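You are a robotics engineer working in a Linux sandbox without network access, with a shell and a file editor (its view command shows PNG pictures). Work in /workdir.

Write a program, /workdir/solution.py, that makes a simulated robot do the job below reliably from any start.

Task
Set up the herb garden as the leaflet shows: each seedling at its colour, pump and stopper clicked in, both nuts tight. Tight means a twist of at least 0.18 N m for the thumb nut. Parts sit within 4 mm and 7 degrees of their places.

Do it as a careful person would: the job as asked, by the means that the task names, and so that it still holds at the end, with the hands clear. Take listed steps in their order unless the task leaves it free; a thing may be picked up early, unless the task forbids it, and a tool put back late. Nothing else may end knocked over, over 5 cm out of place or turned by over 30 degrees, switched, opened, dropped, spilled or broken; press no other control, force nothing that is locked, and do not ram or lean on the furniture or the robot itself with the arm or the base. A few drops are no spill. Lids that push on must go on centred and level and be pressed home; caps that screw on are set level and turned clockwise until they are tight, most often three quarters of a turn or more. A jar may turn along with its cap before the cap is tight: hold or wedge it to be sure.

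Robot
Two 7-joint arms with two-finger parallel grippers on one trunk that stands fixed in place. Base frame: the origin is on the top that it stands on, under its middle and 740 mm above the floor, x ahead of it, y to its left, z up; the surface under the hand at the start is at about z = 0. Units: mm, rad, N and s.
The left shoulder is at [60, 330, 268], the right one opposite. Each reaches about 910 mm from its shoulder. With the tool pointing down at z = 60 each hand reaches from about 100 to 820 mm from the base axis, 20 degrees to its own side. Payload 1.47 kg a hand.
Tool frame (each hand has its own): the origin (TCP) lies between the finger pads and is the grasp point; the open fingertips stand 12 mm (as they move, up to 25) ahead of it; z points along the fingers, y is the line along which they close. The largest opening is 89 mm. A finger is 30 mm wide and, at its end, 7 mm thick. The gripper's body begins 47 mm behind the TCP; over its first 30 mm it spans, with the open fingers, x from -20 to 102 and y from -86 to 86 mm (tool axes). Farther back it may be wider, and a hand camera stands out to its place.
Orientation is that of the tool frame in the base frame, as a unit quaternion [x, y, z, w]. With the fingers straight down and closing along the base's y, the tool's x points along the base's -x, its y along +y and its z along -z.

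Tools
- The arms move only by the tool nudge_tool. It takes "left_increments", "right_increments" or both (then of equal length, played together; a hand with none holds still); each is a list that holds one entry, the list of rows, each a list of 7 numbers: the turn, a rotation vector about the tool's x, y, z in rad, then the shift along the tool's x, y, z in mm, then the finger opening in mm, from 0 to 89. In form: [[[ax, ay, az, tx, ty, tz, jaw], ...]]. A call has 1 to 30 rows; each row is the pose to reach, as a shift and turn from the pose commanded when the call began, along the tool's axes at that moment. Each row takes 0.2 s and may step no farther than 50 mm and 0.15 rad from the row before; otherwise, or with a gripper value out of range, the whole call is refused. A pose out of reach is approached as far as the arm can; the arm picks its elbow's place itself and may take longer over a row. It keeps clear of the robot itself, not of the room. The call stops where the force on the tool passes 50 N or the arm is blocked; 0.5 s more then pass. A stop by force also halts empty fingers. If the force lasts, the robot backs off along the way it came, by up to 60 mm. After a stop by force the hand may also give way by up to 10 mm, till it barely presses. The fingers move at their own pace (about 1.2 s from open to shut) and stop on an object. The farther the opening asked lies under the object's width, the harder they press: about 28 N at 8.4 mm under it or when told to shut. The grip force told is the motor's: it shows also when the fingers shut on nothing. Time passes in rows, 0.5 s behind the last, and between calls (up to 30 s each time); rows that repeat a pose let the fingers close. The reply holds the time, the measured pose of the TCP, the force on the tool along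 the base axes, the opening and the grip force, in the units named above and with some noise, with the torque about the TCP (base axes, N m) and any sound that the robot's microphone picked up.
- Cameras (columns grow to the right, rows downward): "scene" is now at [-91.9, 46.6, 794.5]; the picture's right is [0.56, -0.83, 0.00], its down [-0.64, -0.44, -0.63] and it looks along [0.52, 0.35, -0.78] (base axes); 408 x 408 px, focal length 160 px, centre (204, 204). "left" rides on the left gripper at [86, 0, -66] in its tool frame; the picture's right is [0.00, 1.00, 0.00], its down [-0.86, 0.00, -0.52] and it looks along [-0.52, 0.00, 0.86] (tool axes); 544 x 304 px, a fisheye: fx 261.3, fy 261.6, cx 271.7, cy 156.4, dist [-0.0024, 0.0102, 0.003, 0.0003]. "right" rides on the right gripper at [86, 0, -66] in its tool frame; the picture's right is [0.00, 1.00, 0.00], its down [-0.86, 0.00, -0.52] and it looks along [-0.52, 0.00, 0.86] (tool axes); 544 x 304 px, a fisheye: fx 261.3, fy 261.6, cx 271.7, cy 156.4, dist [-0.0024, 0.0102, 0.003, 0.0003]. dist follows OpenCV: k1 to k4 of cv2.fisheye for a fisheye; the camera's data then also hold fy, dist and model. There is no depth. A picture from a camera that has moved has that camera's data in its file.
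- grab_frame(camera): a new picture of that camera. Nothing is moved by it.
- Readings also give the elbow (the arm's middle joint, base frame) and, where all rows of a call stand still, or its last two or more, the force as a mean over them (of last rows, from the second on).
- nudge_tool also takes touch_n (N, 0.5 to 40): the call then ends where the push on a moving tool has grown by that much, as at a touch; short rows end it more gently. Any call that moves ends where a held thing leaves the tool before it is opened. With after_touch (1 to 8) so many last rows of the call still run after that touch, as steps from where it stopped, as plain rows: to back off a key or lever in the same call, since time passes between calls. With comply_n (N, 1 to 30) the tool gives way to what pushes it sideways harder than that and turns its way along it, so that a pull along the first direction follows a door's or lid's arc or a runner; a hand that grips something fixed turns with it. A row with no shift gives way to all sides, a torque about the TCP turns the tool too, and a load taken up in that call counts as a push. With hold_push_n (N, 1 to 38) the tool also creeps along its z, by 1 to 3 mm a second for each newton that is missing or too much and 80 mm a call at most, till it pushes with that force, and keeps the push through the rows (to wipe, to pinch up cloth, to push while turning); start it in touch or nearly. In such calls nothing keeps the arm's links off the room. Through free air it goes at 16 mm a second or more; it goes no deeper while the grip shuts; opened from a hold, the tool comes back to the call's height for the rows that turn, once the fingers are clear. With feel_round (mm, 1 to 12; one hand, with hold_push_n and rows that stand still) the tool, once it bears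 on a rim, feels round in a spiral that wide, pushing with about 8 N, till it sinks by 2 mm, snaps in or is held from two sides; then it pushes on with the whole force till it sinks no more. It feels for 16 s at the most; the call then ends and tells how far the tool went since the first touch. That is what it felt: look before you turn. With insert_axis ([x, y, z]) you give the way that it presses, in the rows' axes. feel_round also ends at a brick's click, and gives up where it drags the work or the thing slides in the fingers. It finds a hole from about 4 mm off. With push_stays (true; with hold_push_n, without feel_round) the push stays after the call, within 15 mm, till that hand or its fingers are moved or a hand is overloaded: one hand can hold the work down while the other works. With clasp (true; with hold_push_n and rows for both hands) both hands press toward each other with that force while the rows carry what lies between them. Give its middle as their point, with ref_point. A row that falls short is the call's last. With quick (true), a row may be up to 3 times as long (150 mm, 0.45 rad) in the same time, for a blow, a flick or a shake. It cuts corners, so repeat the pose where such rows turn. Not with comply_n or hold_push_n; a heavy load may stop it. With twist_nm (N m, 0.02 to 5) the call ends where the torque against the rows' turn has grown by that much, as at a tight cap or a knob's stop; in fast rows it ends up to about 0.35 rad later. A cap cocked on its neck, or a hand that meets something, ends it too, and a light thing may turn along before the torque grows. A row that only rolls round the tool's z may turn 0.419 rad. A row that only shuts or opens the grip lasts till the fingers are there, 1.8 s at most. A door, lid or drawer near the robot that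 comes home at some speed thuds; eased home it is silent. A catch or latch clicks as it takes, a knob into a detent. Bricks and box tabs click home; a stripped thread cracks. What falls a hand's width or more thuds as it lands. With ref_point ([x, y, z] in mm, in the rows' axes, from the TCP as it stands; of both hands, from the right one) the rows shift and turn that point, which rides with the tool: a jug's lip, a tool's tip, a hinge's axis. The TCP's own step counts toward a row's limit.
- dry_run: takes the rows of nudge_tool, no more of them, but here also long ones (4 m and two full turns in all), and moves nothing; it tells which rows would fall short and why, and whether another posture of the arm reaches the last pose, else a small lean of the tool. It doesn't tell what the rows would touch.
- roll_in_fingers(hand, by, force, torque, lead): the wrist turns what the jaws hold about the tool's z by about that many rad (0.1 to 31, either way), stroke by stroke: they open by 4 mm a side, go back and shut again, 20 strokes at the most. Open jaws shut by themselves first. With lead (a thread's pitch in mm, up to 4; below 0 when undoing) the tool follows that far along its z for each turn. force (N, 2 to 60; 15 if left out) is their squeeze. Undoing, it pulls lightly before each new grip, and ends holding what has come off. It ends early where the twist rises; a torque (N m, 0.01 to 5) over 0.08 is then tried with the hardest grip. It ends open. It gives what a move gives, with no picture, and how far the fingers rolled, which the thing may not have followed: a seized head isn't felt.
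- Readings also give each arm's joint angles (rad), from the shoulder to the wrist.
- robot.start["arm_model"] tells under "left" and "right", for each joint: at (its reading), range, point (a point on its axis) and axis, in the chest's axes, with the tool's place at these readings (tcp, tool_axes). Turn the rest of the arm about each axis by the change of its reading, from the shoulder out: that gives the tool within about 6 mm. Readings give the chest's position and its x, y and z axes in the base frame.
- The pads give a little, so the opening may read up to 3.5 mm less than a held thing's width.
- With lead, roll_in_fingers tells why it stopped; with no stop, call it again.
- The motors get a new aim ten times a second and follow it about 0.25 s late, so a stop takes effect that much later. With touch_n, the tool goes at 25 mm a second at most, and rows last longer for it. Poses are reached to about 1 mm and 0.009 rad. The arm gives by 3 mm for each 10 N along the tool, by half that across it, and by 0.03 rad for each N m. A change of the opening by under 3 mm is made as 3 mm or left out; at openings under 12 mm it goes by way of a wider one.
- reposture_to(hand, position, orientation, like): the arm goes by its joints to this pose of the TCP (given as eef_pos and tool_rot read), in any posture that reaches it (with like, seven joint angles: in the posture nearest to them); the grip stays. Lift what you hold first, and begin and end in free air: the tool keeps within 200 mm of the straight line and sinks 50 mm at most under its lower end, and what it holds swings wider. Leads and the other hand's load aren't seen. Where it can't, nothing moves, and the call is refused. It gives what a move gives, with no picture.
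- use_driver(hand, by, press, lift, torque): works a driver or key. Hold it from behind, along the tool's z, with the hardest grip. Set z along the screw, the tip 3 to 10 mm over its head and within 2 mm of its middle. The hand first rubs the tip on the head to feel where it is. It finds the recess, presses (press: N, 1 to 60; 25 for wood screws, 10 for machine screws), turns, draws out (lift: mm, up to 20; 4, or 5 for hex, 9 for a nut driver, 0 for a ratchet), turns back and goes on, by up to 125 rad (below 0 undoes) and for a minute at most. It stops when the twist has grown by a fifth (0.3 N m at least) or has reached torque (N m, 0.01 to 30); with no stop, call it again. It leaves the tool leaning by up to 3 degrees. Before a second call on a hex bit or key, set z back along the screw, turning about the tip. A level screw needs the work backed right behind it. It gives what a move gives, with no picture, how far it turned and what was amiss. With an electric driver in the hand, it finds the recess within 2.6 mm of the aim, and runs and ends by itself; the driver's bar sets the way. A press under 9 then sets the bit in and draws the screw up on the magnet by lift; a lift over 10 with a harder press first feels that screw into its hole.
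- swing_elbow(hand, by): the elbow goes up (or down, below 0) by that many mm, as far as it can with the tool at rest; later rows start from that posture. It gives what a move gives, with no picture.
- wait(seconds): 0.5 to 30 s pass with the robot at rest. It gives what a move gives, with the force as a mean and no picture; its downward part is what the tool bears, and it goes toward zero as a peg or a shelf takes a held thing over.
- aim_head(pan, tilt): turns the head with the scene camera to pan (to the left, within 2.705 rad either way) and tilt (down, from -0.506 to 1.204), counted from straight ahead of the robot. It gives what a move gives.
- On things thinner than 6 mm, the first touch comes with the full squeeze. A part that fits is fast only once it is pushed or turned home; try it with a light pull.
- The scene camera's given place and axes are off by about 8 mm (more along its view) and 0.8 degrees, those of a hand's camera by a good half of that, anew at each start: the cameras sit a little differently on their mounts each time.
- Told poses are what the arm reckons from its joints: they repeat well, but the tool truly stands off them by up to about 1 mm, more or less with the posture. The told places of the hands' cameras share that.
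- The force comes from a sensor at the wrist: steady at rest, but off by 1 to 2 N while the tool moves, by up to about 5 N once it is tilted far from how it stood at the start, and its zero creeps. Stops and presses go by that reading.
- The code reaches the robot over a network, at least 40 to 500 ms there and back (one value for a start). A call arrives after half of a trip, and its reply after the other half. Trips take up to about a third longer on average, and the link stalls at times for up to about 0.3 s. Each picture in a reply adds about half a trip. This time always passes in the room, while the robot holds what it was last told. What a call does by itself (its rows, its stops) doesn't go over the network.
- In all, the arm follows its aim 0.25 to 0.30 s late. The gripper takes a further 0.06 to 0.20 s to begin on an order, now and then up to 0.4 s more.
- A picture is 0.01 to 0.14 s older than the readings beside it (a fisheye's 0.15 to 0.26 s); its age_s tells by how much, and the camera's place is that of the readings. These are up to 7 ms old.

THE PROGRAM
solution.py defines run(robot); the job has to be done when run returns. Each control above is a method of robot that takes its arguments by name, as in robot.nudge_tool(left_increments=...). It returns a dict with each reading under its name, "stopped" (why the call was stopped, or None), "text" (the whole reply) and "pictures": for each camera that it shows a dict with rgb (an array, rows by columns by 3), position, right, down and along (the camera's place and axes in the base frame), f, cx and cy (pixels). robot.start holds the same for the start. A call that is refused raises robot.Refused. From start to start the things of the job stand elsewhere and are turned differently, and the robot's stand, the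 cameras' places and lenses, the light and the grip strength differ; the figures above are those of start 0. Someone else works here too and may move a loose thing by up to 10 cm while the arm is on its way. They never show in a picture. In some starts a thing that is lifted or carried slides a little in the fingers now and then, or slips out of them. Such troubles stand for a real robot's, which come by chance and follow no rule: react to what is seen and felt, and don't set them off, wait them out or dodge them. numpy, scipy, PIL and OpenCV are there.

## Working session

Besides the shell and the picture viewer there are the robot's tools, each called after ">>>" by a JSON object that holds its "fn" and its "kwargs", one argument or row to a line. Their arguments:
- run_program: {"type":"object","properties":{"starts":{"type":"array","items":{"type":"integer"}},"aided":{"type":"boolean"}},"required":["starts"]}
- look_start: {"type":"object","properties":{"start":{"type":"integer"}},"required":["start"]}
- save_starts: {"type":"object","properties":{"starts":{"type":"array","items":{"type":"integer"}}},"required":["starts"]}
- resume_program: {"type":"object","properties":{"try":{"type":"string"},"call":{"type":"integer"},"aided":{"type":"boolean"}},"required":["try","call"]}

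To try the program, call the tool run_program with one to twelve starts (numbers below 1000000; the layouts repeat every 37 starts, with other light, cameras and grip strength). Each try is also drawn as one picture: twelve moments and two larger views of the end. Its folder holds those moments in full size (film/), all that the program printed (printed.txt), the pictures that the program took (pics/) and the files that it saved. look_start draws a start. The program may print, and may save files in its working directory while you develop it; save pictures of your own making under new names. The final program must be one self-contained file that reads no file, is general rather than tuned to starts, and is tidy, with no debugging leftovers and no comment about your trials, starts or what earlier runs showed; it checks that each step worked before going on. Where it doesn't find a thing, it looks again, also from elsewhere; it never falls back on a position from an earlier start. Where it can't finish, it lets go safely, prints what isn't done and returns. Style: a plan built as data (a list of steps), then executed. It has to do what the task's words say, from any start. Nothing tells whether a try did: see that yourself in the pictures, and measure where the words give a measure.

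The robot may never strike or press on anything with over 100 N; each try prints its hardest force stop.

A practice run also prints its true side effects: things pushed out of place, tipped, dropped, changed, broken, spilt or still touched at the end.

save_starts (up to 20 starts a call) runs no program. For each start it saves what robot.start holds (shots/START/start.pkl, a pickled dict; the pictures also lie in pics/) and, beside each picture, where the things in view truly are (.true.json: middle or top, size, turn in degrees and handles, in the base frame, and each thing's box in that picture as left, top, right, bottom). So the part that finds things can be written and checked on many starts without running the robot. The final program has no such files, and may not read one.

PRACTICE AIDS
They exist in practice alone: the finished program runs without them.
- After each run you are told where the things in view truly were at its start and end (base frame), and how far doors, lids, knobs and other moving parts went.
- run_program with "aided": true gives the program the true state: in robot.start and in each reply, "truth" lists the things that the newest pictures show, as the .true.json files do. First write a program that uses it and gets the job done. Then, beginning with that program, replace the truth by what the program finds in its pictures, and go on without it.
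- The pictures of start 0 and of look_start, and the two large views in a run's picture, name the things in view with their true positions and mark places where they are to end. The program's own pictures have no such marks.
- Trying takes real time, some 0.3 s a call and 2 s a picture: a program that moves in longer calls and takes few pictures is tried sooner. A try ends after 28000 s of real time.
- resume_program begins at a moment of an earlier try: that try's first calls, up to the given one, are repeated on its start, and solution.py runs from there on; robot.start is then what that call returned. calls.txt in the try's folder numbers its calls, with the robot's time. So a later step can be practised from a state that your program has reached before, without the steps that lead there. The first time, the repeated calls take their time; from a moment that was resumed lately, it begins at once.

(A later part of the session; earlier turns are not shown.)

View /workdir/pics/m.png

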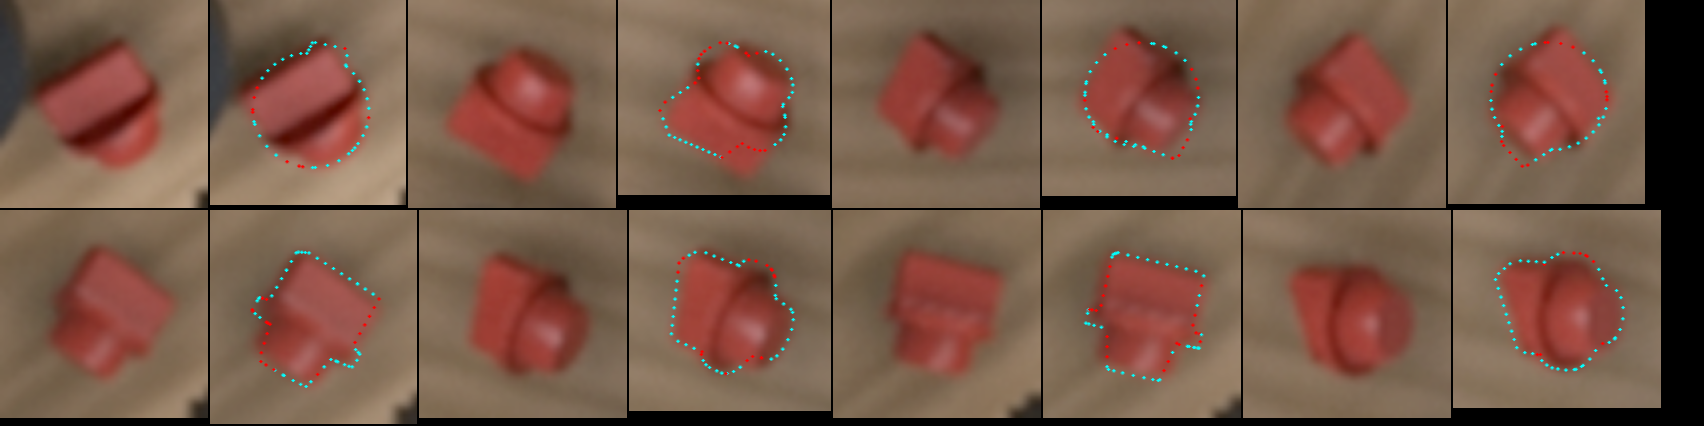

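```bash
cd /workdir; ls; wc -l src/*.py dev/*.py tools/*.py; cat src/a_geometry.py src/b_models.py
```

```text
dev
old_caches
pics
runs
shots
solution.py
src
start0
surveys
tools
   187 src/a_geometry.py
   264 src/b_models.py
   280 src/c_vision.py
   211 src/d_finding.py
   113 src/e_arms.py
   277 src/f_rig.py
   234 src/g_bench.py
   139 src/h_grasps.py
   188 src/i_job.py
   249 src/j_steps.py
     1 dev/arm3.py
    40 dev/base0.py
    16 dev/chaos.py
    25 dev/drops.py
    52 dev/exp1.py
    31 dev/exp2.py
    15 dev/exp3.py
     8 dev/exp4.py
    11 dev/exp5.py
    33 dev/exp6.py
     8 dev/exp7.py
    17 dev/exp8.py
    83 dev/kin0.py
    24 dev/notes.py
    13 dev/quick.py
    26 dev/record.py
    43 tools/ba.py
     6 tools/build.py
    95 tools/dev.py
    16 tools/ev.py
    34 tools/ev2.py
    21 tools/evdrop.py
    21 tools/fake.py
    47 tools/geo.py
    10 tools/lay.py
    14 tools/mont.py
    13 tools/slips.py
     2 tools/sub.py
    15 tools/t.py
  2882 total
"""Assembles the indoor herb garden in the order of its leaflet.

The hand cameras find every part by matching a model of it to their pictures.
Each part is picked up, checked in the fingers, set in its place and checked again.
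Lengths are in mm, angles in rad and forces in N; a pose is a 4 x 4 matrix.
"""
import contextlib
import copy
import functools
import itertools
from dataclasses import dataclass, replace
from typing import Callable

import cv2
import numpy as np
from scipy import ndimage
from scipy.spatial.transform import Rotation

DEG = np.pi / 180
UP = np.array([0.0, 0.0, 1.0])


# ---------------------------------------------------------------- geometry

def pose_of(point=(0, 0, 0), rotation=None):
    pose = np.eye(4)
    pose[:3, 3] = point
    if rotation is not None:
        pose[:3, :3] = rotation
    return pose


def shift(x=0.0, y=0.0, z=0.0):
    return pose_of((x, y, z))


def spin(x=0.0, y=0.0, z=0.0):
    return pose_of(rotation=Rotation.from_rotvec([x, y, z]).as_matrix())


def standing(point, yaw=0.0):
    return pose_of(point) @ spin(z=yaw)


def inverse(pose):
    return pose_of(-pose[:3, :3].T @ pose[:3, 3], pose[:3, :3].T)


def carry(pose, points):
    return np.asarray(points, float) @ pose[:3, :3].T + pose[:3, 3]


def raised(pose, height):
    return shift(z=height) @ pose


def origin(pose):
    return pose[:3, 3].copy()


def heading(pose):
    return np.arctan2(pose[1, 0], pose[0, 0])


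def lean(pose):
    return np.arccos(np.clip(pose[2, 2], -1, 1))


def turn_between(a, b):
    """The rotation vector from pose a to pose b, in a's axes."""
    return Rotation.from_matrix(a[:3, :3].T @ b[:3, :3]).as_rotvec()


def displaced(pose, step):
    """The pose after a shift step[:3] and a turn step[3:] in its own axes."""
    return pose @ pose_of(step[:3], Rotation.from_rotvec(step[3:6]).as_matrix())


def norm(vectors):
    return np.linalg.norm(vectors, axis=-1)


def unit(vectors):
    return vectors / np.maximum(norm(vectors), 1e-9)[..., None]


def wrap(angle):
    return (angle + np.pi) % (2 * np.pi) - np.pi


def tool_down(point, yaw, pitch=0.0):
    """A tool pose whose camera faces along yaw; pitch swings the fingers the same way."""
    return standing(point, yaw) @ spin(y=np.pi - pitch)


class Piece:
    """A convex prism or cone: the unit from which models, obstacles and the gripper are made.

    tone names its colour; a hollow piece is an opening in the solid piece listed before it.
    A crisp piece's outline shows even against its own tone, and a band has its tone only on its sides.
    """

    def __init__(self, outline, low, high, tone=None, taper=1.0, hollow=False, drawn=True, crisp=False, band=False, pose=None):
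        outline = np.asarray(outline, float)
        middle, count = outline.mean(0), len(outline)
        bottom = np.c_[middle + (outline - middle) * taper, np.full(count, low)]
        top = np.c_[outline, np.full(count, high)]
        if pose is not None:
            bottom, top = carry(pose, bottom), carry(pose, top)
        after = np.roll(np.arange(count), -1)
        axis = UP if pose is None else pose[:3, 2]
        self.normals = np.vstack([unit(np.cross(top[after] - top, top - bottom)), -axis, axis])
        self.offsets = np.sum(self.normals * np.vstack([top, bottom[0], top[0]]), 1)
        sides = np.arange(count)
        self.starts = np.vstack([top, bottom[after], bottom[after]])
        self.ends = np.vstack([top[after], bottom, top[after]])
        self.faces = np.vstack([np.c_[np.full(count, count + 1), sides],
                                np.c_[np.full(count, count), sides], np.c_[sides, after]])
        self.corners = np.vstack([bottom, top])
        self.tone, self.count = tone, count
        self.hollow, self.drawn, self.crisp, self.band = hollow, drawn and tone is not None, crisp, band

    def placed(self, pose):
        moved = copy.copy(self)
        moved.normals = self.normals @ pose[:3, :3].T
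        moved.offsets = self.offsets + moved.normals @ pose[:3, 3]
        moved.starts, moved.ends, moved.corners = (carry(pose, p) for p in (self.starts, self.ends, self.corners))
        return moved

    def distance(self, points):
        """A lower bound on the distance of points from the piece, negative inside."""
        return (points @ self.normals.T - self.offsets).max(-1)

    def crossing(self, eye, rays):
        """Where the lines eye + t * ray enter and leave the piece."""
        room = self.offsets - self.normals @ eye
        speed = rays @ self.normals.T
        time = room / np.where(np.abs(speed) < 1e-9, 1e-9, speed)
        return np.where(speed < -1e-9, time, -np.inf).max(-1), np.where(speed >= -1e-9, time, np.inf).min(-1)

    def outline(self, eye, spacing):
        """Points on the silhouette seen from eye, and the silhouette's direction at each."""
        facing = self.normals @ eye > self.offsets
        if self.hollow:
            facing[:self.count] = ~facing[:self.count]
        first, second = facing[self.faces[:, 0]], facing[self.faces[:, 1]]
        chosen = first != second
        if self.hollow:
            chosen[2 * self.count:] = False
        starts, runs = self.starts[chosen], (self.ends - self.starts)[chosen]
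        sense = np.where(first[chosen] != self.hollow, 1.0, -1.0)
        lengths = norm(runs)
        reach = np.cumsum(lengths)
        if not len(reach):
            return np.zeros((0, 3)), np.zeros((0, 3))
        along = np.arange(spacing / 2, reach[-1], spacing)
        index = np.searchsorted(reach, along)
        share = 1 - (reach[index] - along) / lengths[index]
        return starts[index] + runs[index] * share[:, None], unit(runs[index]) * sense[index, None]


def block(xs, ys, zs, tone=None, corner=0.0, **options):
    (x0, x1), (y0, y1) = sorted(xs), sorted(ys)
    outline = []
    for k, (x, y) in enumerate([(x1 - corner, y1 - corner), (x0 + corner, y1 - corner),
                                (x0 + corner, y0 + corner), (x1 - corner, y0 + corner)]):
        for angle in (k + np.linspace(0, 1, 4 if corner else 1)) * np.pi / 2:
            outline.append((x + corner * np.cos(angle), y + corner * np.sin(angle)))
    return Piece(outline, *sorted(zs), tone, **options)


def cone(radius, zs, tone=None, foot=None, at=(0, 0), **options):
    count = 32 if radius > 8 and tone else 16
    angles = np.arange(count) * 2 * np.pi / count
    outline = np.c_[np.cos(angles), np.sin(angles)] * radius * (1 + 3 / count ** 2) + at
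    return Piece(outline, *zs, tone, taper=(foot or radius) / radius, **options)


def around(size):
    return -size / 2, size / 2


def line_of(start, end, step, turn_step):
    """Evenly spaced poses on the straight way from start to end, without start."""
    run, turn = origin(end) - origin(start), turn_between(start, end)
    count = int(max(1, np.ceil(norm(run) / step), np.ceil(norm(turn) / turn_step)))
    return [shift(*run * k / count) @ start @ spin(*turn * k / count) for k in range(1, count + 1)]
# ---------------------------------------------------------------- the kit

SHADES = {
    "wood": [(124, 98, 73), (80, 62, 45), (165, 135, 105)],
    "white": [(195, 196, 192), (140, 140, 138)],
    "grey": [(72, 75, 79), (100, 101, 105)],
    "black": [(32, 30, 28), (16, 15, 14)],
    "green": [(63, 115, 68), (46, 62, 32), (75, 98, 56), (117, 149, 121)],
    "yellow": [(160, 134, 45), (104, 80, 24), (105, 80, 42)],
    "blue": [(47, 53, 75), (62, 66, 83), (125, 140, 187)],
    "purple": [(62, 40, 60), (153, 128, 185)],
    "red": [(145, 52, 43), (85, 35, 28)],
    "soil": [(34, 23, 14)],
}
TONES = {"shade": (120, 114, 107), "steel": (120, 120, 124), "mirror": (90, 76, 60),
         **{tone: shades[0] for tone, shades in SHADES.items()}}
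LOOKS = {"white": ("white", "grey"), "shade": ("white", "grey"), "steel": ("white", "grey", "blue"),
         "mirror": ("grey",), "grey": ("grey", "black", "blue"), "black": ("black", "grey"), "soil": ("soil", "black", "grey")}
WOOD = np.array(TONES["wood"], float)

HERBS = {"basil": "green", "thyme": "yellow", "mint": "blue", "sage": "purple"}
HOLES = {"basil": (-98.0, 2.0), "thyme": (-40.0, 2.0), "mint": (18.0, 2.0), "sage": (76.0, 2.0)}
RING_X, TANK_FLOOR, LEDGE, TANK_RIM = 120.0, 4.0, 60.0, 70.0
SOCKET_X, SOCKET_FLOOR, SOCKET_TOP = 164.0, 6.0, 60.0
DECK_LONG, DECK_WIDE = 290.0, 106.0
DECK_THICK, FIN_Y, FIN_THICK, FIN_TOP, STOPPER_X = 6.0, 41.6, 11.8, 24.0, 122.0
FLANGE, BASKET_RIM, BASKET_TOP, BASKET_FLOOR = 9.0, 40.0, 51.0, 3.0
POST_WIDE, POST_SHOULDER, POST_TOP = 16.0, 190.0, 218.0
LAMP_THICK, STUD_TOP, NUT_TOP, NUT_SEAT = 16.0, 12.0, 19.0, 14.0
ENDS = (-1, 1)


def white_block(xs, ys, height, corner=0.0):
    """A white block of which only the top's outline is reliable, as its sides lie in shade."""
    return [block(xs, ys, (height - 0.5, height), "white", corner),
            block(xs, ys, (0, height - 0.5), "shade", corner, drawn=False)]


def tank_model():
    inside = around(294), around(108.4)
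    pieces = []
    for piece in white_block(around(299.5), around(114.7), TANK_RIM, 7.5):
        pieces += [piece, block(*inside, (TANK_FLOOR, TANK_RIM), corner=5, hollow=True)]
    pieces += [block(*inside, (0, TANK_FLOOR + 0.1), "white", drawn=False),
               cone(21, (TANK_FLOOR, 12.2), "green", at=(RING_X, 0)),
               cone(17.85, (TANK_FLOOR, 12.2), "green", at=(RING_X, 0), hollow=True)]
    for end in ENDS:
        pieces += white_block((end * 150, end * 178), around(28), SOCKET_TOP)
    return pieces


def deck_model():
    plate = (0, DECK_THICK)
    pieces = [block(around(DECK_LONG), around(DECK_WIDE), plate, "grey"), cone(9.5, plate, "grey", at=(STOPPER_X, 0), hollow=True)]
    pieces += [cone(20, plate, "grey", at=hole, hollow=True) for hole in HOLES.values()]
    pieces += [block(around(139), np.add(FIN_Y, around(FIN_THICK)), (DECK_THICK, FIN_TOP), "grey")]
    return pieces + [block(np.add(HOLES[herb][0], around(46.3)), (-47.25, -29), (DECK_THICK, DECK_THICK + 0.2), tone)
                     for herb, tone in HERBS.items()]


def lamp_model():
    top = (LAMP_THICK, LAMP_THICK + 0.1)
    return [*white_block(around(360), around(46), LAMP_THICK), block(around(259), around(22.75), top, "green"),
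            *(cone(4, top, "black", at=(end * SOCKET_X, 0)) for end in ENDS)]


def seedling_model(tone):
    return [cone(16.9, (39.5, 64), tone, foot=15.8, band=True), cone(15.5, (0, 39.5), "soil", foot=11),
            cone(5, (68, 80), "green", drawn=False)]


def post_model():
    """Its sides mirror the table, so only its ends are gone by."""
    square, rim = (around(POST_WIDE), around(POST_WIDE)), POST_SHOULDER - 0.5
    return [block(*square, (rim, POST_SHOULDER), "steel"), cone(3, (POST_SHOULDER, POST_TOP), "steel"),
            block(*square, (172, rim), "mirror"), block(*square, (8, 172), "mirror", drawn=False), block(*square, (0, 8), "mirror")]


def lying_post_model():
    """The side that lies uppermost mirrors the light."""
    face, side = POST_WIDE / 2 - 0.5, (around(POST_WIDE), (0, POST_SHOULDER))
    return [block((face, POST_WIDE / 2), *side, "steel"), cone(3, (POST_SHOULDER, POST_TOP), "mirror"),
            block((-POST_WIDE / 2, face), *side, "mirror", drawn=False)]


def stopper_model(tab):
    return [cone(13, (FLANGE, 12), "red"), tab, cone(8, (0, FLANGE), "red", foot=6)]


def leaflet_model():
    slope = spin(y=-np.pi / 3)
    return [block((0, 297), around(420), (-1, 0), "white", pose=slope),
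            *(block((x, x + 30), around(420), (-2, -1), "white", pose=slope, drawn=False) for x in (0, 130, 267))]


def tank_hull():
    walls = [block(around(300), (end * 54.2, end * 57.5), (0, TANK_RIM)) for end in ENDS]
    walls += [block((end * 147, end * 150), around(115), (0, TANK_RIM)) for end in ENDS]
    return walls + [block((end * 150, end * 178), around(28), (0, SOCKET_TOP)) for end in ENDS]


@dataclass(eq=False)
class Kind:
    """What a sort of part looks like, the room that it takes and how it is held.

    sides counts the turns about z that look alike; 0 stands for round. It is looked for on a support, with
    some play in height and lean. The fingers close along its y on a width about y = across, with their tips
    at one of the heights holds and slides along x; to keep clear of a neighbour they may lean sideways by one
    of the rolls. A part that has tipped over by tilt degrees is a kind of its own, held at z = waist.
    """
    model: list
    hull: list
    count: int = 1
    sides: int = 0
    support: float = 0.0
    play: tuple = (0.0, 0.0)
    width: float = 0.0
    across: float = 0.0
    holds: tuple = ()
    slides: tuple = (0,)
    rolls: tuple = (0,)
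    squeeze: float = 10.0
    tilt: float = 0.0
    waist: float = 0.0

    def __post_init__(self):
        self.corners = np.vstack([piece.corners for piece in self.hull])
        self.height = self.corners[:, 2].max()
        self.turns = np.array([spin(z=2 * np.pi * k / (self.sides or 24)) for k in range(self.sides or 24)])
        tipped = spin(y=-self.tilt * DEG) @ shift(z=-self.height / 2)
        self.rest = raised(tipped, -carry(tipped, self.corners)[:, 2].min())
        resting = carry(self.rest, self.corners)
        self.reach, self.top = norm(resting[:, :2]).max(), resting[:, 2].max()
        self.facets = 1 if self.tilt % 180 else self.sides

    def headings(self, step):
        """Turns about the vertical that give all its different looks."""
        return np.arange(0, 2 * np.pi / self.facets, step) if self.facets else np.zeros(1)


KINDS = {
    "lamp": Kind(lamp_model(), [block(around(360), around(46), (0, LAMP_THICK))],
                 sides=2, support=12, play=(10, 0.15), width=46, holds=(2.5, 6, 9), slides=(0, -25, 25), rolls=(0, -0.12, 0.12)),
    "deck": Kind(deck_model(), [block(around(DECK_LONG), around(DECK_WIDE), (0, DECK_THICK)),
                                block(around(140), np.add(FIN_Y, around(FIN_THICK)), (0, FIN_TOP))],
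                 sides=1, support=12, play=(10, 0.1), width=FIN_THICK, across=FIN_Y, holds=(14,),
                 slides=(0, -15, 15, -30, 30, -42, 42, -54, 54)),
    "tank": Kind(tank_model(), tank_hull(), sides=1),
    "carton": Kind([*(block(around(126), around(388), (z, z + 1), tone, drawn=False) for z, tone in ((0, "white"), (152, "green"))),
                    block(around(126), around(388), (0, 153), "green")], [block(around(140), around(410), (0, 160))], sides=2),
    "leaflet": Kind(leaflet_model(), [Piece([(-5, 0), (200, 0), (157, 266), (145, 266)], *around(434), pose=spin(x=np.pi / 2))],
                    sides=1),
    "stopper": Kind(stopper_model(block(around(20), around(7.75), (12, 25.5), "red")),
                    [cone(13, (0, 12)), block(around(21), around(8), (12, 26))], sides=2, width=8, holds=(13.5,)),
    **{herb: Kind(seedling_model(tone), [cone(17, (0, 64.5), foot=13), cone(15, (64.5, 86))],
                  support=2, play=(1, 0), width=32.5, holds=(51.5,), squeeze=3) for herb, tone in reversed(HERBS.items())},
    "basket": Kind([cone(23.6, (BASKET_RIM, BASKET_TOP), "black"), cone(19.5, (0, BASKET_RIM), "black", foot=14)],
                   [cone(23.6, (BASKET_RIM, BASKET_TOP)), cone(20, (0, BASKET_RIM), foot=14)],
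                   count=4, width=47.2, holds=(41.5,), squeeze=4),
    "pump": Kind([cone(16.4, (0, 34.5), "black"), cone(4.75, (34.5, 45.3), "green")], [cone(16.6, (0, 35)), cone(5, (35, 46))],
                 width=33.6, holds=(18, 6)),
    "nut": Kind([cone(12.2, (NUT_TOP - 0.1, NUT_TOP), "green", crisp=True), cone(12.1, (1.5, NUT_TOP - 0.1), "green", foot=12.6)],
                [cone(14, (0, NUT_TOP))], count=2, width=27.5, holds=(4,)),
    "post": Kind(post_model(),
                 [block(around(POST_WIDE), around(POST_WIDE), (0, POST_SHOULDER)), cone(3, (POST_SHOULDER, POST_TOP))],
                 count=2, sides=4, support=6, width=POST_WIDE, holds=(158, 168)),
}


def toppled(name, tilt, waist, **changes):
    return replace(KINDS[name], tilt=tilt, waist=waist, support=0, play=(0, 0), holds=(2,), slides=(0, -5, -10), **changes)


ROLLED_STOPPER = stopper_model(cone(8, (12, 25.5), "red", drawn=False))
TOPPLED = {
    "stopper": [toppled("stopper", tilt, 10.5, model=ROLLED_STOPPER, hull=ROLLED_STOPPER, sides=0, width=26) for tilt in (52, 113)],
    **{herb: [toppled(herb, 83, 48)] for herb in HERBS},
    "basket": [toppled("basket", 77, 44)],
    "pump": [toppled("pump", 90, 18)],
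    "nut": [toppled("nut", 90, 11), toppled("nut", 180, 9)],
    "post": [toppled("post", 90, 125, model=lying_post_model(), hull=KINDS["post"].hull[:1])],
}
ATTITUDES = {name: [kind, *TOPPLED.get(name, [])] for name, kind in KINDS.items()}
STUD = [block((-16, 16), around(46), (-1, 0), "white", drawn=False), cone(4, (0, 0.1), "black"), cone(2.8, (0, STUD_TOP), "grey")]


@dataclass(eq=False)
class Thing:
    """One part or fixture, and the base to which it has been fitted. One that is askew may lie at any height and lean."""
    name: str
    pose: np.ndarray = None
    base: "Thing" = None
    askew: bool = False

    @property
    def root(self):
        return self.base.root if self.base else self

    @property
    def kind(self):
        return min(ATTITUDES[self.name], key=lambda kind: abs(kind.tilt * DEG - lean(self.pose)))

    @property
    def middle(self):
        return carry(self.pose, (0, 0, self.kind.height / 2))


# ---------------------------------------------------------------- the gripper

CAMERA = pose_of((86, 0, -66)) @ spin(y=-0.5435) @ spin(z=np.pi / 2)


def finger_tips(opening):
    """How far the fingertips stand ahead of the TCP."""
    return 12 + 13 * np.sqrt(max(0.0, 1 - (opening / 89) ** 2))


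def finger_pieces(opening):
    """The fingers as they hide things from the hand's own camera."""
    tip, inner = finger_tips(opening), opening / 2
    pieces = []
    for side in ENDS:
        pieces += [block((-16.5, 16.5), (side * (inner - 0.5), side * (inner + 8.5)), (tip - 22, tip + 1)),
                   block((-17, 17), (side * (inner - 0.5), side * (inner + 14)), (tip - 64, tip - 18)),
                   block((-17, 17), (side * (inner - 2), side * (inner + 24)), (tip - 70, tip - 34))]
    return pieces


OPEN_FINGERS = [block(around(28.5), (side * 44.5, side * 51.3), zs, tone) for side in ENDS
                for zs, tone in (((-7, 11.3), "black"), ((-40, -7), None))]


def shell(xs, ys, zs, spacing):
    """Points on the surface of a box, as balls of no radius."""
    axes = [np.linspace(low, high, int(np.ceil(abs(high - low) / spacing)) + 1) for low, high in (xs, ys, zs)]
    grid = np.stack(np.meshgrid(*axes, [0.0], indexing="ij"), -1)[..., 0, :]
    outer = np.ones(grid.shape[:3], bool)
    outer[1:-1, 1:-1, 1:-1] = False
    return grid[outer]


def rod(start, end, radius, count):
    return np.c_[np.linspace(start, end, count), np.full(count, radius)]


@functools.cache
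def gripper_balls(opening):
    """The gripper's shape as rows of x, y, z and radius in the tool frame."""
    tip, inner = finger_tips(opening), opening / 2
    knuckle = (0, 44 + 0.385 * opening, tip - 67 - 0.145 * opening)
    half = np.vstack([shell(around(30), (inner, inner + 7.3), (tip - 20, tip), 8),
                      shell(around(30), (inner + 4, inner + 13), (tip - 46, tip - 28), 15),
                      rod((0, inner + 11, tip - 47), knuckle, 9, 5), rod(knuckle, (0, 45, -82), 9, 3)])
    return np.vstack([half, half * (1, -1, 1, 1),
                      shell((-23, 31), around(104), (-75, -47), 15), shell((-34, 36), around(100), (-150, -92), 20),
                      shell((-58, -33), around(32), (-119, -82), 16), shell((80, 111), around(28), (-96, -65), 15),
                      rod((38, 0, -120), (85, 0, -88), 9, 4), rod((0, 0, -170), (0, 0, -250), 46, 3)])


def part_balls(kind):
    """Points on the edges of a part's hull, for checking its way while it is carried."""
    points = [np.linspace(a, b, int(norm(b - a) / 25) + 2) for piece in kind.hull
              for a, b in zip(piece.starts, piece.ends) if piece.count == 4 or norm(b - a) > 9]
    return np.pad(np.vstack(points), ((0, 0), (0, 1)))
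```

```bash
cd /workdir; cat src/c_vision.py src/d_finding.py
```

```text
# ---------------------------------------------------------------- pictures

def hues(colours):
    """Two coordinates of colour that do not change with brightness."""
    logs = np.log(np.asarray(colours, np.float32) + 4)
    return np.stack([logs[..., 0] - logs[..., 1], logs[..., 2] - logs[..., 1]], -1)


def features(colours):
    colours = np.asarray(colours, np.float32)
    return np.concatenate([hues(colours), 0.25 * np.log(colours[..., 1:2] + 4)], -1)


class View:
    """A picture with its camera's pose. Colours are scaled so that the table has its nominal tone."""

    def __init__(self, picture, tool=None, opening=None, mount=None, gains=1.0):
        axes = np.array([picture["right"], picture["down"], picture["along"]]).T
        self.told = pose_of(picture["position"], Rotation.from_matrix(axes).as_matrix())
        self.mount = np.zeros(6) if mount is None else mount
        self.focal = np.array([picture["f"], picture.get("fy", picture["f"])])
        self.centre = np.array([picture["cx"], picture["cy"]])
        self.dist = np.array(picture["dist"]) if picture.get("model") == "fisheye" else None
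        self.rgb = picture["rgb"].astype(np.float32) * np.float32(gains)
        self.size = np.array(self.rgb.shape[1::-1])
        self.tool = tool
        self.screens = [] if tool is None else [(finger_pieces(opening), tool)]

    @property
    def pose(self):
        return displaced(self.told, self.mount)

    def project(self, points, pose=None):
        local = carry(inverse(self.pose if pose is None else pose), points)
        if self.dist is None:
            scale = 1 / np.maximum(local[..., 2], 1e-3)
        else:
            radius = np.maximum(np.hypot(local[..., 0], local[..., 1]), 1e-9)
            angle = np.arctan2(radius, local[..., 2])
            scale = angle * np.polyval([*self.dist[::-1], 1], angle * angle) / radius
        return self.centre + self.focal * local[..., :2] * scale[..., None]

    def rays(self, pixels):
        flat = (np.asarray(pixels, float) - self.centre) / self.focal
        radius = np.maximum(norm(flat), 1e-9)
        angle = np.arctan(radius) if self.dist is None else radius
        for _ in range(0 if self.dist is None else 5):
            angle = radius / np.polyval([*self.dist[::-1], 1], angle * angle)
        local = np.concatenate([flat * (np.sin(angle) / radius)[..., None], np.cos(angle)[..., None]], -1)
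        return local @ self.pose[:3, :3].T

    def onto(self, pixels, height):
        """Where the rays through pixels meet a level plane."""
        rays, eye = self.rays(pixels), origin(self.pose)
        return eye + rays * ((height - eye[2]) / np.minimum(rays[..., 2], -1e-3))[..., None]

    def holds(self, pixels, border=3):
        inside = np.all((pixels > border) & (pixels < self.size - 1 - border), -1)
        return inside if self.dist is None else inside & (norm(pixels - self.centre) < 272 - border)

    def indices(self, pixels):
        """The rows and columns nearest to pixels."""
        return tuple(np.moveaxis(np.clip(pixels + 0.5, 0, self.size - 1).astype(int), -1, 0)[::-1])

    def sample(self, pixels, image=None):
        image = self.rgb if image is None else image
        flat = np.float32(pixels).reshape(-1, 2)
        padded = np.zeros((-(-len(flat) // 1024) * 1024 or 1024, 2), np.float32)
        padded[:len(flat)] = flat
        values = cv2.remap(image, padded.reshape(-1, 1024, 2), None, cv2.INTER_LINEAR)
        return values.reshape(len(padded), -1)[:len(flat)].reshape(np.shape(pixels)[:-1] + image.shape[2:])

    def blurred(self):
        return cv2.GaussianBlur(self.rgb, (0, 0), 1.0)

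    def tones(self):
        """For each pixel the index of its tone in SHADES, or -1 where it shows nothing of the room."""
        samples = features([shade for shades in SHADES.values() for shade in shades])
        owners = np.repeat(np.arange(len(SHADES)), [len(shades) for shades in SHADES.values()])
        likeness = features(cv2.GaussianBlur(self.rgb, (0, 0), 0.7)) @ samples.T - 0.5 * np.sum(samples ** 2, 1)
        tones = owners[likeness.argmax(-1)].astype(np.int16)
        tones[~self.holds(np.indices(self.size).T, 0)] = -1
        for pieces, place in self.screens:
            tones[self.silhouette(pieces, place)] = -1
        return tones

    def showing(self, tone):
        return np.isin(self.tones, [list(SHADES).index(look) for look in LOOKS.get(tone, [tone])])

    def silhouette(self, pieces, pose):
        mask = np.zeros(self.rgb.shape[:2], np.uint8)
        for piece in pieces:
            points = carry(pose, np.linspace(piece.starts, piece.ends, 5).reshape(-1, 3))
            points = points[carry(inverse(self.pose), points)[:, 2] > 10]
            if len(points):
                cv2.fillConvexPoly(mask, cv2.convexHull(np.int32(self.project(points) + 0.5)), 1)
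        return mask > 0

    def bareness(self, pieces, pose):
        """For each pixel that a model would fill: whether it shows the bare table instead."""
        filled = self.silhouette([piece for piece in pieces if piece.drawn and piece.tone != "mirror"], pose)
        return self.showing("wood")[filled & (self.tones >= 0)]


def first_hits(pieces, eye, rays):
    """For each line eye + t * ray: the least t at which it meets the model, and the piece met."""
    nearest, which = np.full(len(rays), np.inf), np.full(len(rays), -1)
    holes = []
    for index, piece in reversed(list(enumerate(pieces))):
        enter, leave = piece.crossing(eye, rays)
        if piece.hollow:
            holes.append((enter, leave))
            continue
        for hole_enter, hole_leave in holes:
            enter = np.where((hole_enter <= enter + 1e-6) & (enter < hole_leave), hole_leave, enter)
        met = (enter < leave - 1e-6) & (leave > 0) & (enter < nearest)
        nearest[met], which[met], holes = enter[met], index, []
    return nearest, which


@functools.cache
def contrast(inside, outside):
    """How an edge between two tones shows: colour weights, then a mark for each tone that can only be its inside.

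    The weights answer to the inside tone but hardly to shadows on the outside one. A mirror or a crease has none.
    """
    if "mirror" in (inside, outside) or inside == outside:
        return np.zeros(len(SHADES) + 4)
    own = [tone in LOOKS.get(inside, [inside]) and tone not in LOOKS.get(outside, [outside]) for tone in SHADES]
    inside, outside = np.array(TONES[inside], float), np.array(TONES[outside], float)
    hue = inside - unit(outside) * (inside @ unit(outside))
    return np.r_[unit(hue if norm(hue) > 20 else hue + 0.15 * (inside - outside)), own, 0]


@dataclass
class Edges:
    """Points on a model's visible outlines (model frame), their directions and contrasts."""
    points: np.ndarray
    runs: np.ndarray
    contrasts: np.ndarray

    def seen(self, view, poses):
        """The points' pixels and the outlines' outward normals in the picture, for one pose or a list of them."""
        turns, shifts = np.swapaxes(poses[..., :3, :3], -1, -2), poses[..., None, :3, 3]
        pixels = view.project(self.points @ turns + shifts)
        run = unit(view.project((self.points + self.runs * 0.5) @ turns + shifts) - pixels)
        return pixels, np.stack([-run[..., 1], run[..., 0]], -1)

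    def steps(self, view, pixels, normals, inside, outside):
        """The steps in colour across pixels (rows of one for each point) and how strongly they speak for the edges."""
        step, weights = inside - outside, self.contrasts[:, :3]
        drop = np.where(weights.any(1), np.sum(step * weights, -1), 0.6 * norm(step) - 3)
        beyond = view.tones[view.indices(pixels + 2.5 * normals)]
        within = self.contrasts[:, 3:][np.arange(len(weights)), beyond]
        return drop, drop * (1 - 0.9 * within) / (0.6 * np.sqrt((inside + outside).mean(-1) / 2 + 20))


def visible_edges(pieces, pose, view, others=(), spacing=2.5):
    """The outlines of a model that a view shows against another tone. others holds (pieces, pose) of things around."""
    eye = carry(inverse(pose), origin(view.pose))
    found = []
    for index, piece in enumerate(pieces):
        if piece.drawn:
            step = max(norm(piece.corners.mean(0) - eye) / view.focal[0] * spacing, np.ptp(piece.corners, axis=0).max() / 70)
            points, runs = piece.outline(eye, step)
            found.append((points, runs, np.full(len(points), index)))
    points, runs, owner = (np.concatenate(column) for column in zip(*found))
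    keep = view.holds(view.project(carry(pose, points)), 5)
    points, runs, owner = points[keep], runs[keep], owner[keep]
    rays = points - eye
    outward = unit(np.cross(rays, runs)) * norm(rays)[:, None] / view.focal[0]
    names = np.array([piece.tone for piece in pieces] + ["wood"], object)
    depth, outside = first_hits(pieces, eye, rays + outward * 1.2)
    inside = first_hits(pieces, eye, rays - outward * 0.5)[1]
    keep, behind = (depth > 0.97) & (inside >= 0) & (names[inside] == names[owner]), names[outside]
    for other, place in [*view.screens, *others]:
        if other is not pieces:
            local = inverse(place) @ pose
            for side in (-2, 2):
                reach, met = first_hits(other, carry(local, eye), (rays + outward * side) @ local[:3, :3].T)
                keep &= reach > 0.985
            nearer = reach < depth
            depth[nearer], behind[nearer] = reach[nearer], [other[index].tone for index in met[nearer]]
    keep &= np.array([tone is not None and (tone != names[k] or pieces[k].crisp) for tone, k in zip(behind, owner)], bool)
    contrasts = [contrast(own, tone) for own, tone in zip(names[owner[keep]], behind[keep])]
    return Edges(points[keep], runs[keep], np.reshape(contrasts, (-1, len(SHADES) + 4)))


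def trust_in(strength):
    return 1 - 1 / (1 + np.maximum(strength, 0) ** 2)


def find_edges(view, edges, pose, span):
    """Searches across each predicted edge: the pixel found, its normal and how much to trust it."""
    pixels, normals = edges.seen(view, pose)
    steps = np.arange(-span - 1.5, span + 1.6, 0.5)
    sideways = np.stack([normals[:, 1], -normals[:, 0]], -1)
    line = pixels + steps[:, None, None] * normals
    colours = sum(view.sample(line + sideways * k) for k in (-1, 0, 1)) / 3
    colours = ndimage.gaussian_filter1d(colours, 1.0, axis=0, mode="nearest")
    drop, strength = edges.steps(view, line[2:-2], normals, colours[:-4], colours[4:])
    before, middle, after, steps = drop[:-2], drop[1:-1], drop[2:], steps[3:-3]
    peaks = np.where((middle >= before) & (middle > after), strength[1:-1], 0)
    best = np.argmax(peaks * np.exp(-0.5 * (steps[:, None] / span) ** 2), 0), np.arange(len(pixels))
    a, b, c = before[best], middle[best], after[best]
    offset = steps[best[0]] + np.clip(0.25 * (a - c) / np.minimum(a - 2 * b + c, -1e-6), -0.25, 0.25)
    return pixels + offset[:, None] * normals, normals, trust_in(peaks[best])


def sweep(pieces, pose, views, reach, others=(), about=None):
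    """The pose with the strongest edges among many that lie within reach along and about the axes of about."""
    about = pose if about is None else about
    steps = (2 * (np.arange(1500)[:, None] * np.sqrt([2, 3, 5, 7, 11, 13]) + 0.5) % 2 - 1) * reach
    outlines = [(view, visible_edges(pieces, pose, view, others, 5.0)) for view in views]
    for _ in range(2):
        moves = np.tile(np.eye(4), (len(steps), 1, 1))
        moves[:, :3, 3], moves[:, :3, :3] = steps[:, :3], Rotation.from_rotvec(steps[:, 3:]).as_matrix()
        poses, scores = about @ moves @ inverse(about) @ pose, np.zeros(len(steps))
        for view, edges in outlines:
            if len(edges.points):
                pixels, normals = edges.seen(view, poses)
                sides = (view.sample(pixels + normals * k, view.blurred) for k in (-1.5, 1.5))
                scores += trust_in(0.6 * edges.steps(view, pixels, normals, *sides)[1]).sum(1)
        order = np.argsort(-scores)
        steps = (steps[order[:6], None] + 0.15 * steps[:100]).reshape(-1, 6)
    return poses[order[0]]


@dataclass
class Fit:
    pose: np.ndarray
    quality: float
    count: int
    spread: np.ndarray


def fit_model(pieces, pose, views, freedom, spans=(6, 4, 2.5, 2), others=(), about=None, calibrate=None):
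    """Moves a model till its outlines lie on the pictures' edges, searching the spans in pixels in turn.

    freedom is how far it may be off along and about the axes of the frame about (0: not at all).
    With calibrate, likewise for the camera, the views' common mount is corrected too.
    """
    prior = np.concatenate([freedom, np.zeros(6) if calibrate is None else calibrate])
    free = np.flatnonzero(prior)
    state = np.concatenate([np.zeros(6), views[0].mount])
    about = pose if about is None else about
    offset = inverse(about) @ pose
    for span in spans:
        pose = displaced(about, state) @ offset
        matches = []
        for view in views:
            edges = visible_edges(pieces, pose, view, others)
            if len(edges.points):
                matches.append((view, edges.points, *find_edges(view, edges, pose, span)))
        if sum(len(match[1]) for match in matches) < 8:
            return Fit(pose, 0.0, 0, np.array(freedom, float))
        trust = np.concatenate([match[4] for match in matches])

        def misses(values):
            moved = displaced(about, values) @ offset
            return np.concatenate([
                np.sum((view.project(carry(moved, points), None if calibrate is None else displaced(view.told, values[6:]))
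                        - found) * normals, 1) for view, points, found, normals, _ in matches])

        miss = misses(state)
        slopes = np.stack([(misses(state + np.eye(12)[k] * prior[k] * 0.01) - miss) * 100 for k in free], 1)
        step = np.zeros(len(free))
        for width in np.geomspace(span, max(span / 4, 0.6), 6):
            weight = trust / (1 + ((miss + slopes @ step) / width) ** 2) ** 2
            information = slopes.T @ (slopes * weight[:, None]) + np.eye(len(free))
            step = -np.linalg.solve(information, slopes.T @ (weight * miss) + state[free] / prior[free])
        state[free] += step * prior[free]
        miss = miss + slopes @ step
        if calibrate is not None:
            views[0].mount[:] = state[6:]
    spread = np.zeros(12)
    spread[free] = np.sqrt(np.diag(np.linalg.inv(information))) * prior[free]
    return Fit(displaced(about, state) @ offset, float(np.mean(trust * np.exp(-0.5 * miss ** 2))), len(miss), spread[:6])
# ---------------------------------------------------------------- finding things

BY_THE_WALL = {"leaflet": 225, "carton": 100}
SMALL = 50


def white_balance(picture, before=None):
    """Gains that give the wooden table its nominal tone.

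    The table is the warmest large area of a picture, or the area that the gains before would suit.
    """
    colours = cv2.blur(picture["rgb"].astype(np.float32), (3, 3)).reshape(-1, 3)
    colours = colours[colours[:, 1] > 25]
    warmth = np.log((colours[:, 0] + 1) / (colours[:, 2] + 1))
    mode = np.percentile(warmth, 92) if before is None else np.log(before[2] / before[0] * WOOD[0] / WOOD[2])
    for _ in range(4):
        wood = np.abs(warmth - mode) < 0.15
        if wood.sum() < 3000:
            return np.ones(3) if before is None else before
        mode = np.median(warmth[wood])
    return WOOD / np.median(colours[wood], 0)


def find_mount(picture, tool, gains):
    """A fit whose pose is the shift of a hand's camera from its told place, going by the open fingers in a picture."""
    view = View(picture, gains=gains)
    rough = sweep(OPEN_FINGERS, tool, [view], np.array([10, 10, 20, 0, 0, 0]), about=view.told)
    fit = fit_model(OPEN_FINGERS, rough, [view], np.array([4, 4, 6, 0, 0, 0]), (5, 3, 2, 2), about=view.told)
    fit.pose = inverse(view.told) @ tool @ inverse(fit.pose) @ view.told
    return fit


def level_grid(frame, xs, ys, cell):
    xs, ys = np.meshgrid(np.arange(*xs, cell), np.arange(*ys, cell), indexing="ij")
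    return carry(frame, np.stack([xs, ys, np.zeros(xs.shape)], -1))


def find_wall(views):
    """The frame of the table's far edge, where the wall stands: x points into the wall."""
    grid = level_grid(np.eye(4), (-900, 1400), (-1400, 1400), 10.0)
    wooden = np.zeros(grid.shape[:2], bool)
    for view in views:
        pixels = view.project(grid)
        colours = view.sample(pixels, cv2.blur(view.rgb, (3, 3)))
        alike = (norm(hues(colours) - hues(WOOD)) < 0.11) & (colours[..., 1] > 40)
        wooden |= ndimage.binary_opening(alike & view.holds(pixels), iterations=2)
    patches, _ = ndimage.label(ndimage.binary_dilation(wooden, iterations=12))
    points = grid[wooden & (patches == np.argmax(np.bincount(patches[wooden])))][::3]
    yaws = np.arange(-70, 70, 0.5) * DEG
    near, far = np.percentile(points[:, :2] @ [np.cos(yaws), np.sin(yaws)], [0.3, 99.7], axis=0)
    best = np.argmin(far - near)
    return spin(z=yaws[best]) @ shift(x=far[best])


class Chart:
    """What several views together say about a level grid of places."""

    def __init__(self, views, frame, xs, ys, cell):
        self.views, self.frame, self.cell = views, frame, cell
        self.grid = level_grid(frame, xs, ys, cell)
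        self.claimed = [np.zeros(view.tones.shape, bool) for view in views]
        self.layers, self.findings = {}, {}

    def claim(self, pieces, pose, tones):
        """Takes the pixels that a known thing explains out of the evidence."""
        for view, claimed in zip(self.views, self.claimed):
            covered = cv2.dilate(np.uint8(view.silhouette(pieces, pose)), np.ones((7, 7))) > 0
            for tone in tones:
                claimed |= covered & view.showing(tone)
        self.findings.clear()

    def layer(self, height):
        """For each view: the pixel numbers of the places at a height, the weights of their votes and how slanting the sight is."""
        if height not in self.layers:
            points, self.layers[height] = self.grid + height * UP, []
            for view in self.views:
                pixels, rays = view.project(points), points - origin(view.pose)
                where = np.int32(np.ravel_multi_index(view.indices(pixels), view.tones.shape))
                weight = np.minimum(450 / norm(rays), 2) ** 3 * view.holds(pixels, 1) * (view.tones.take(where) >= 0)
                self.layers[height].append((where, np.float16(weight), np.float16(1 - unit(rays)[..., 2] ** 2)))
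        return self.layers[height]

    def evidence(self, tone, height, band=False):
        """From 1 where the views agree on a tone at a height to -1 where they see the table. A band shows only from the side."""
        if (tone, height, band) not in self.findings:
            votes, total = 0, 0.05
            for view, claimed, (pixels, weight, slant) in zip(self.views, self.claimed, self.layer(height)):
                alike = cv2.dilate(np.uint8(view.showing(tone) & ~claimed), cv2.getStructuringElement(cv2.MORPH_ELLIPSE, (5, 5)))
                vote = np.where(alike, np.float32(1), -np.float32(view.showing("wood"))).take(pixels)
                weight = np.float32(weight) * (np.minimum(3 * slant, 1) if band else 1)
                votes, total = votes + weight * vote, total + weight * (0.25 + 0.75 * np.abs(vote))
            self.findings[tone, height, band] = votes / total
        return self.findings[tone, height, band]

    def bare_spots(self):
        """Places on a coarse grid, as rows of x, y and the radius of bare table round them."""
        votes = sum(weight * (view.showing("wood").take(pixels) - 0.6) for view, (pixels, weight, _) in zip(self.views, self.layer(0)))
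        radius = ndimage.distance_transform_edt(np.pad(ndimage.binary_closing(votes > 0.02), 1))[1:-1, 1:-1] * self.cell
        return np.dstack([self.grid[..., :2], radius])[::8, ::8].reshape(-1, 3)

    def stencil(self, corners, size, margin=0.0):
        stencil = np.zeros((size, size), np.uint8)
        outline = cv2.convexHull(np.int32((corners[:, 1::-1] / self.cell + size // 2) * 16))
        cv2.fillConvexPoly(stencil, outline, 255, shift=4)
        if margin:
            cv2.polylines(stencil, [outline], True, 255, round(2 * margin / self.cell), shift=4)
        return stencil.astype(np.float32)

    def scores(self, pieces):
        """How well the pieces would explain the views with their origin at each place."""
        def mean(evidence, stencil):
            return cv2.filter2D(evidence, -1, stencil / stencil.sum(), borderType=cv2.BORDER_CONSTANT)

        corners = np.vstack([piece.corners for piece in pieces])
        size = 2 * int((norm(corners[:, :2]).max() + 30) / self.cell) + 1
        marks = []
        for piece in pieces:
            low, high = piece.corners[:, 2].min(), piece.corners[:, 2].max()
            if piece.tone not in (None, "shade", "soil", "mirror") and high - low < 55:
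                stencil, band = self.stencil(piece.corners, size), piece.band and piece.normals[-1, 2] > 0.9
                marks.append((min(np.count_nonzero(stencil) * self.cell ** 2, 1200) ** 0.5,
                              self.evidence(piece.tone, 6 * round(max((low + high) / 2, high - 12) / 6), band), stencil))
        inside = sum(weight * np.log(np.maximum(mean(evidence, stencil), 0) + 0.01) for weight, evidence, stencil in marks)
        rim = self.stencil(corners, size, 26) - self.stencil(corners, size, 12)
        return np.exp(inside / sum(mark[0] for mark in marks)) * ((1 - mean(marks[0][1], rim)) / 2) ** 3

    def peaks(self, kind, yaws=None):
        """Likely poses of a kind of part, each with its score."""
        rest, yaws = raised(kind.rest, kind.support), kind.headings(min(12 / kind.reach, 0.4)) if yaws is None else yaws
        scores = np.array([self.scores([piece.placed(spin(z=yaw) @ rest) for piece in kind.model]) for yaw in yaws])
        best, turns = scores.max(0), heading(self.frame) + yaws[scores.argmax(0)]
        tops = (best == ndimage.maximum_filter(best, int(max(kind.reach, 30) / self.cell))) & (best > 0.04)
        return [(score, standing(point, yaw) @ rest) for score, point, yaw in zip(best[tops], self.grid[tops], turns[tops])]


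def measure(thing, views, slack, others=(), calibrate=None, turned=False):
    """Fits a resting thing to the views, starting up to slack mm off and, if turned, at any heading."""
    kind, middle = thing.kind, thing.middle
    rise, tilt = (slack, 0.25) if thing.askew else kind.play if thing.base is None else (0, 0)
    yaws = kind.headings(np.pi / 6 if kind.reach < SMALL else np.pi)
    twist = min(slack / kind.reach, 0.3) if kind.facets else 0
    freedom, about = np.array([slack, slack, rise, tilt, tilt, twist]), standing(middle)
    pixels = max(views[0].focal[0] * slack / min(norm(middle - origin(view.pose)) for view in views), 3)
    fits = []
    for yaw in yaws if turned else [0]:
        start = standing(middle, yaw) @ shift(*-middle) @ thing.pose
        starts = [(start, [*np.geomspace(pixels, 2, 2 + int(2 * np.log(pixels))), 2])]
        if calibrate is None and len(views) < 4:
            starts.append((sweep(kind.model, start, views, freedom * (1, 1, *[thing.askew] * 3, 1), others, about), (3, 2, 2)))
        fits += [fit_model(kind.model, pose, views, freedom, spans, others, standing(carry(pose, (0, 0, kind.height / 2))), calibrate)
                 for pose, spans in starts]
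    for fit in fits:
        bare = np.concatenate([view.bareness(kind.model, fit.pose) for view in views])
        fit.quality *= np.clip((0.85 - bare.sum() / max(len(bare), 1)) / 0.3, 0, 1)
    doubt = 0.12 if len(views) == 1 else 0
    return max(fits, key=lambda fit: fit.quality * fit.count ** 0.3 * (1 - doubt * (fit.pose[:3, 2] @ thing.pose[:3, 2] < 0)))


def right_way_round(nut, view):
    """A nut's pose, turned end for end if the end that a view shows has its threaded hole where it should not, or lacks it."""
    facing = unit(origin(view.pose) - nut.middle) @ nut.pose[:3, 2]
    end = nut.pose @ shift(z=NUT_TOP * (facing > 0))
    rings = np.array([cone(radius, (0, 1)).corners[:16] for radius in (1, 2.5, 7.5)])
    greens = view.sample(view.project(carry(end, rings)))[..., 1]
    hole = np.percentile(greens[:2], 20) < 0.65 * np.percentile(greens[2], 25)
    return nut.pose @ shift(z=NUT_TOP) @ spin(y=np.pi) if abs(facing) > 0.35 and hole == (facing > 0) else nut.pose


def search(chart, things, robot, trust, spilt):
    """Gives poses to the things that have none, as far as the chart shows them, and returns their scores.

    Nothing is looked for in the robot's solids; trust weighs the places that are left.
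    Only the pump may be lying on its side, unless things have been spilt.
    """
    taken, scores = list(robot), {}

    def claim(thing):
        kind = thing.kind
        chart.claim(kind.hull + kind.model, thing.pose, {piece.tone for piece in kind.model if piece.tone})
        lowered = raised(thing.pose, -carry(thing.pose, kind.corners)[:, 2].min())
        taken.extend(piece.placed(lowered) for piece in kind.hull)

    def possible(guess):
        if guess.name in BY_THE_WALL:
            return abs(carry(inverse(chart.frame), origin(guess.pose))[0] + BY_THE_WALL[guess.name]) < 70
        return all(solid.distance(guess.middle * (1, 1, 0) + UP) > 8 for solid in taken)

    @functools.cache
    def fitted(guess):
        return measure(guess, chart.views, 25 if guess.name in BY_THE_WALL else 12 if guess.kind.reach > SMALL else 6)

    chart.claim(robot, np.eye(4), ["white"])
    for thing in things:
        if thing.pose is not None:
            claim(thing)
    for name, kinds in ATTITUDES.items():
        missing = [thing for thing in things if thing.name == name and thing.pose is None]
        if not missing:
            continue
        yaws = np.arange(-12, 13, 2) * DEG if name in BY_THE_WALL else None
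        guesses = {Thing(name, pose): score for kind in kinds if kind.tilt == 0 or kind.facets and (spilt or name == "pump")
                   for score, pose in chart.peaks(kind, yaws) if score > 0.06 or name in BY_THE_WALL}
        hopes = {guess: score * trust(guess.middle) for guess, score in guesses.items()}
        for thing in missing:
            rivals = list(itertools.islice(filter(possible, sorted(hopes, key=hopes.get, reverse=True)), 4))
            if rivals:
                best = max((guess for guess in rivals if hopes[guess] > 0.4 * hopes[rivals[0]]),
                           key=lambda guess: hopes[guess] * (fitted(guess).quality + 0.1))
                thing.pose, scores[thing] = fitted(best).pose, guesses[best]
                claim(thing)
    return scores
```

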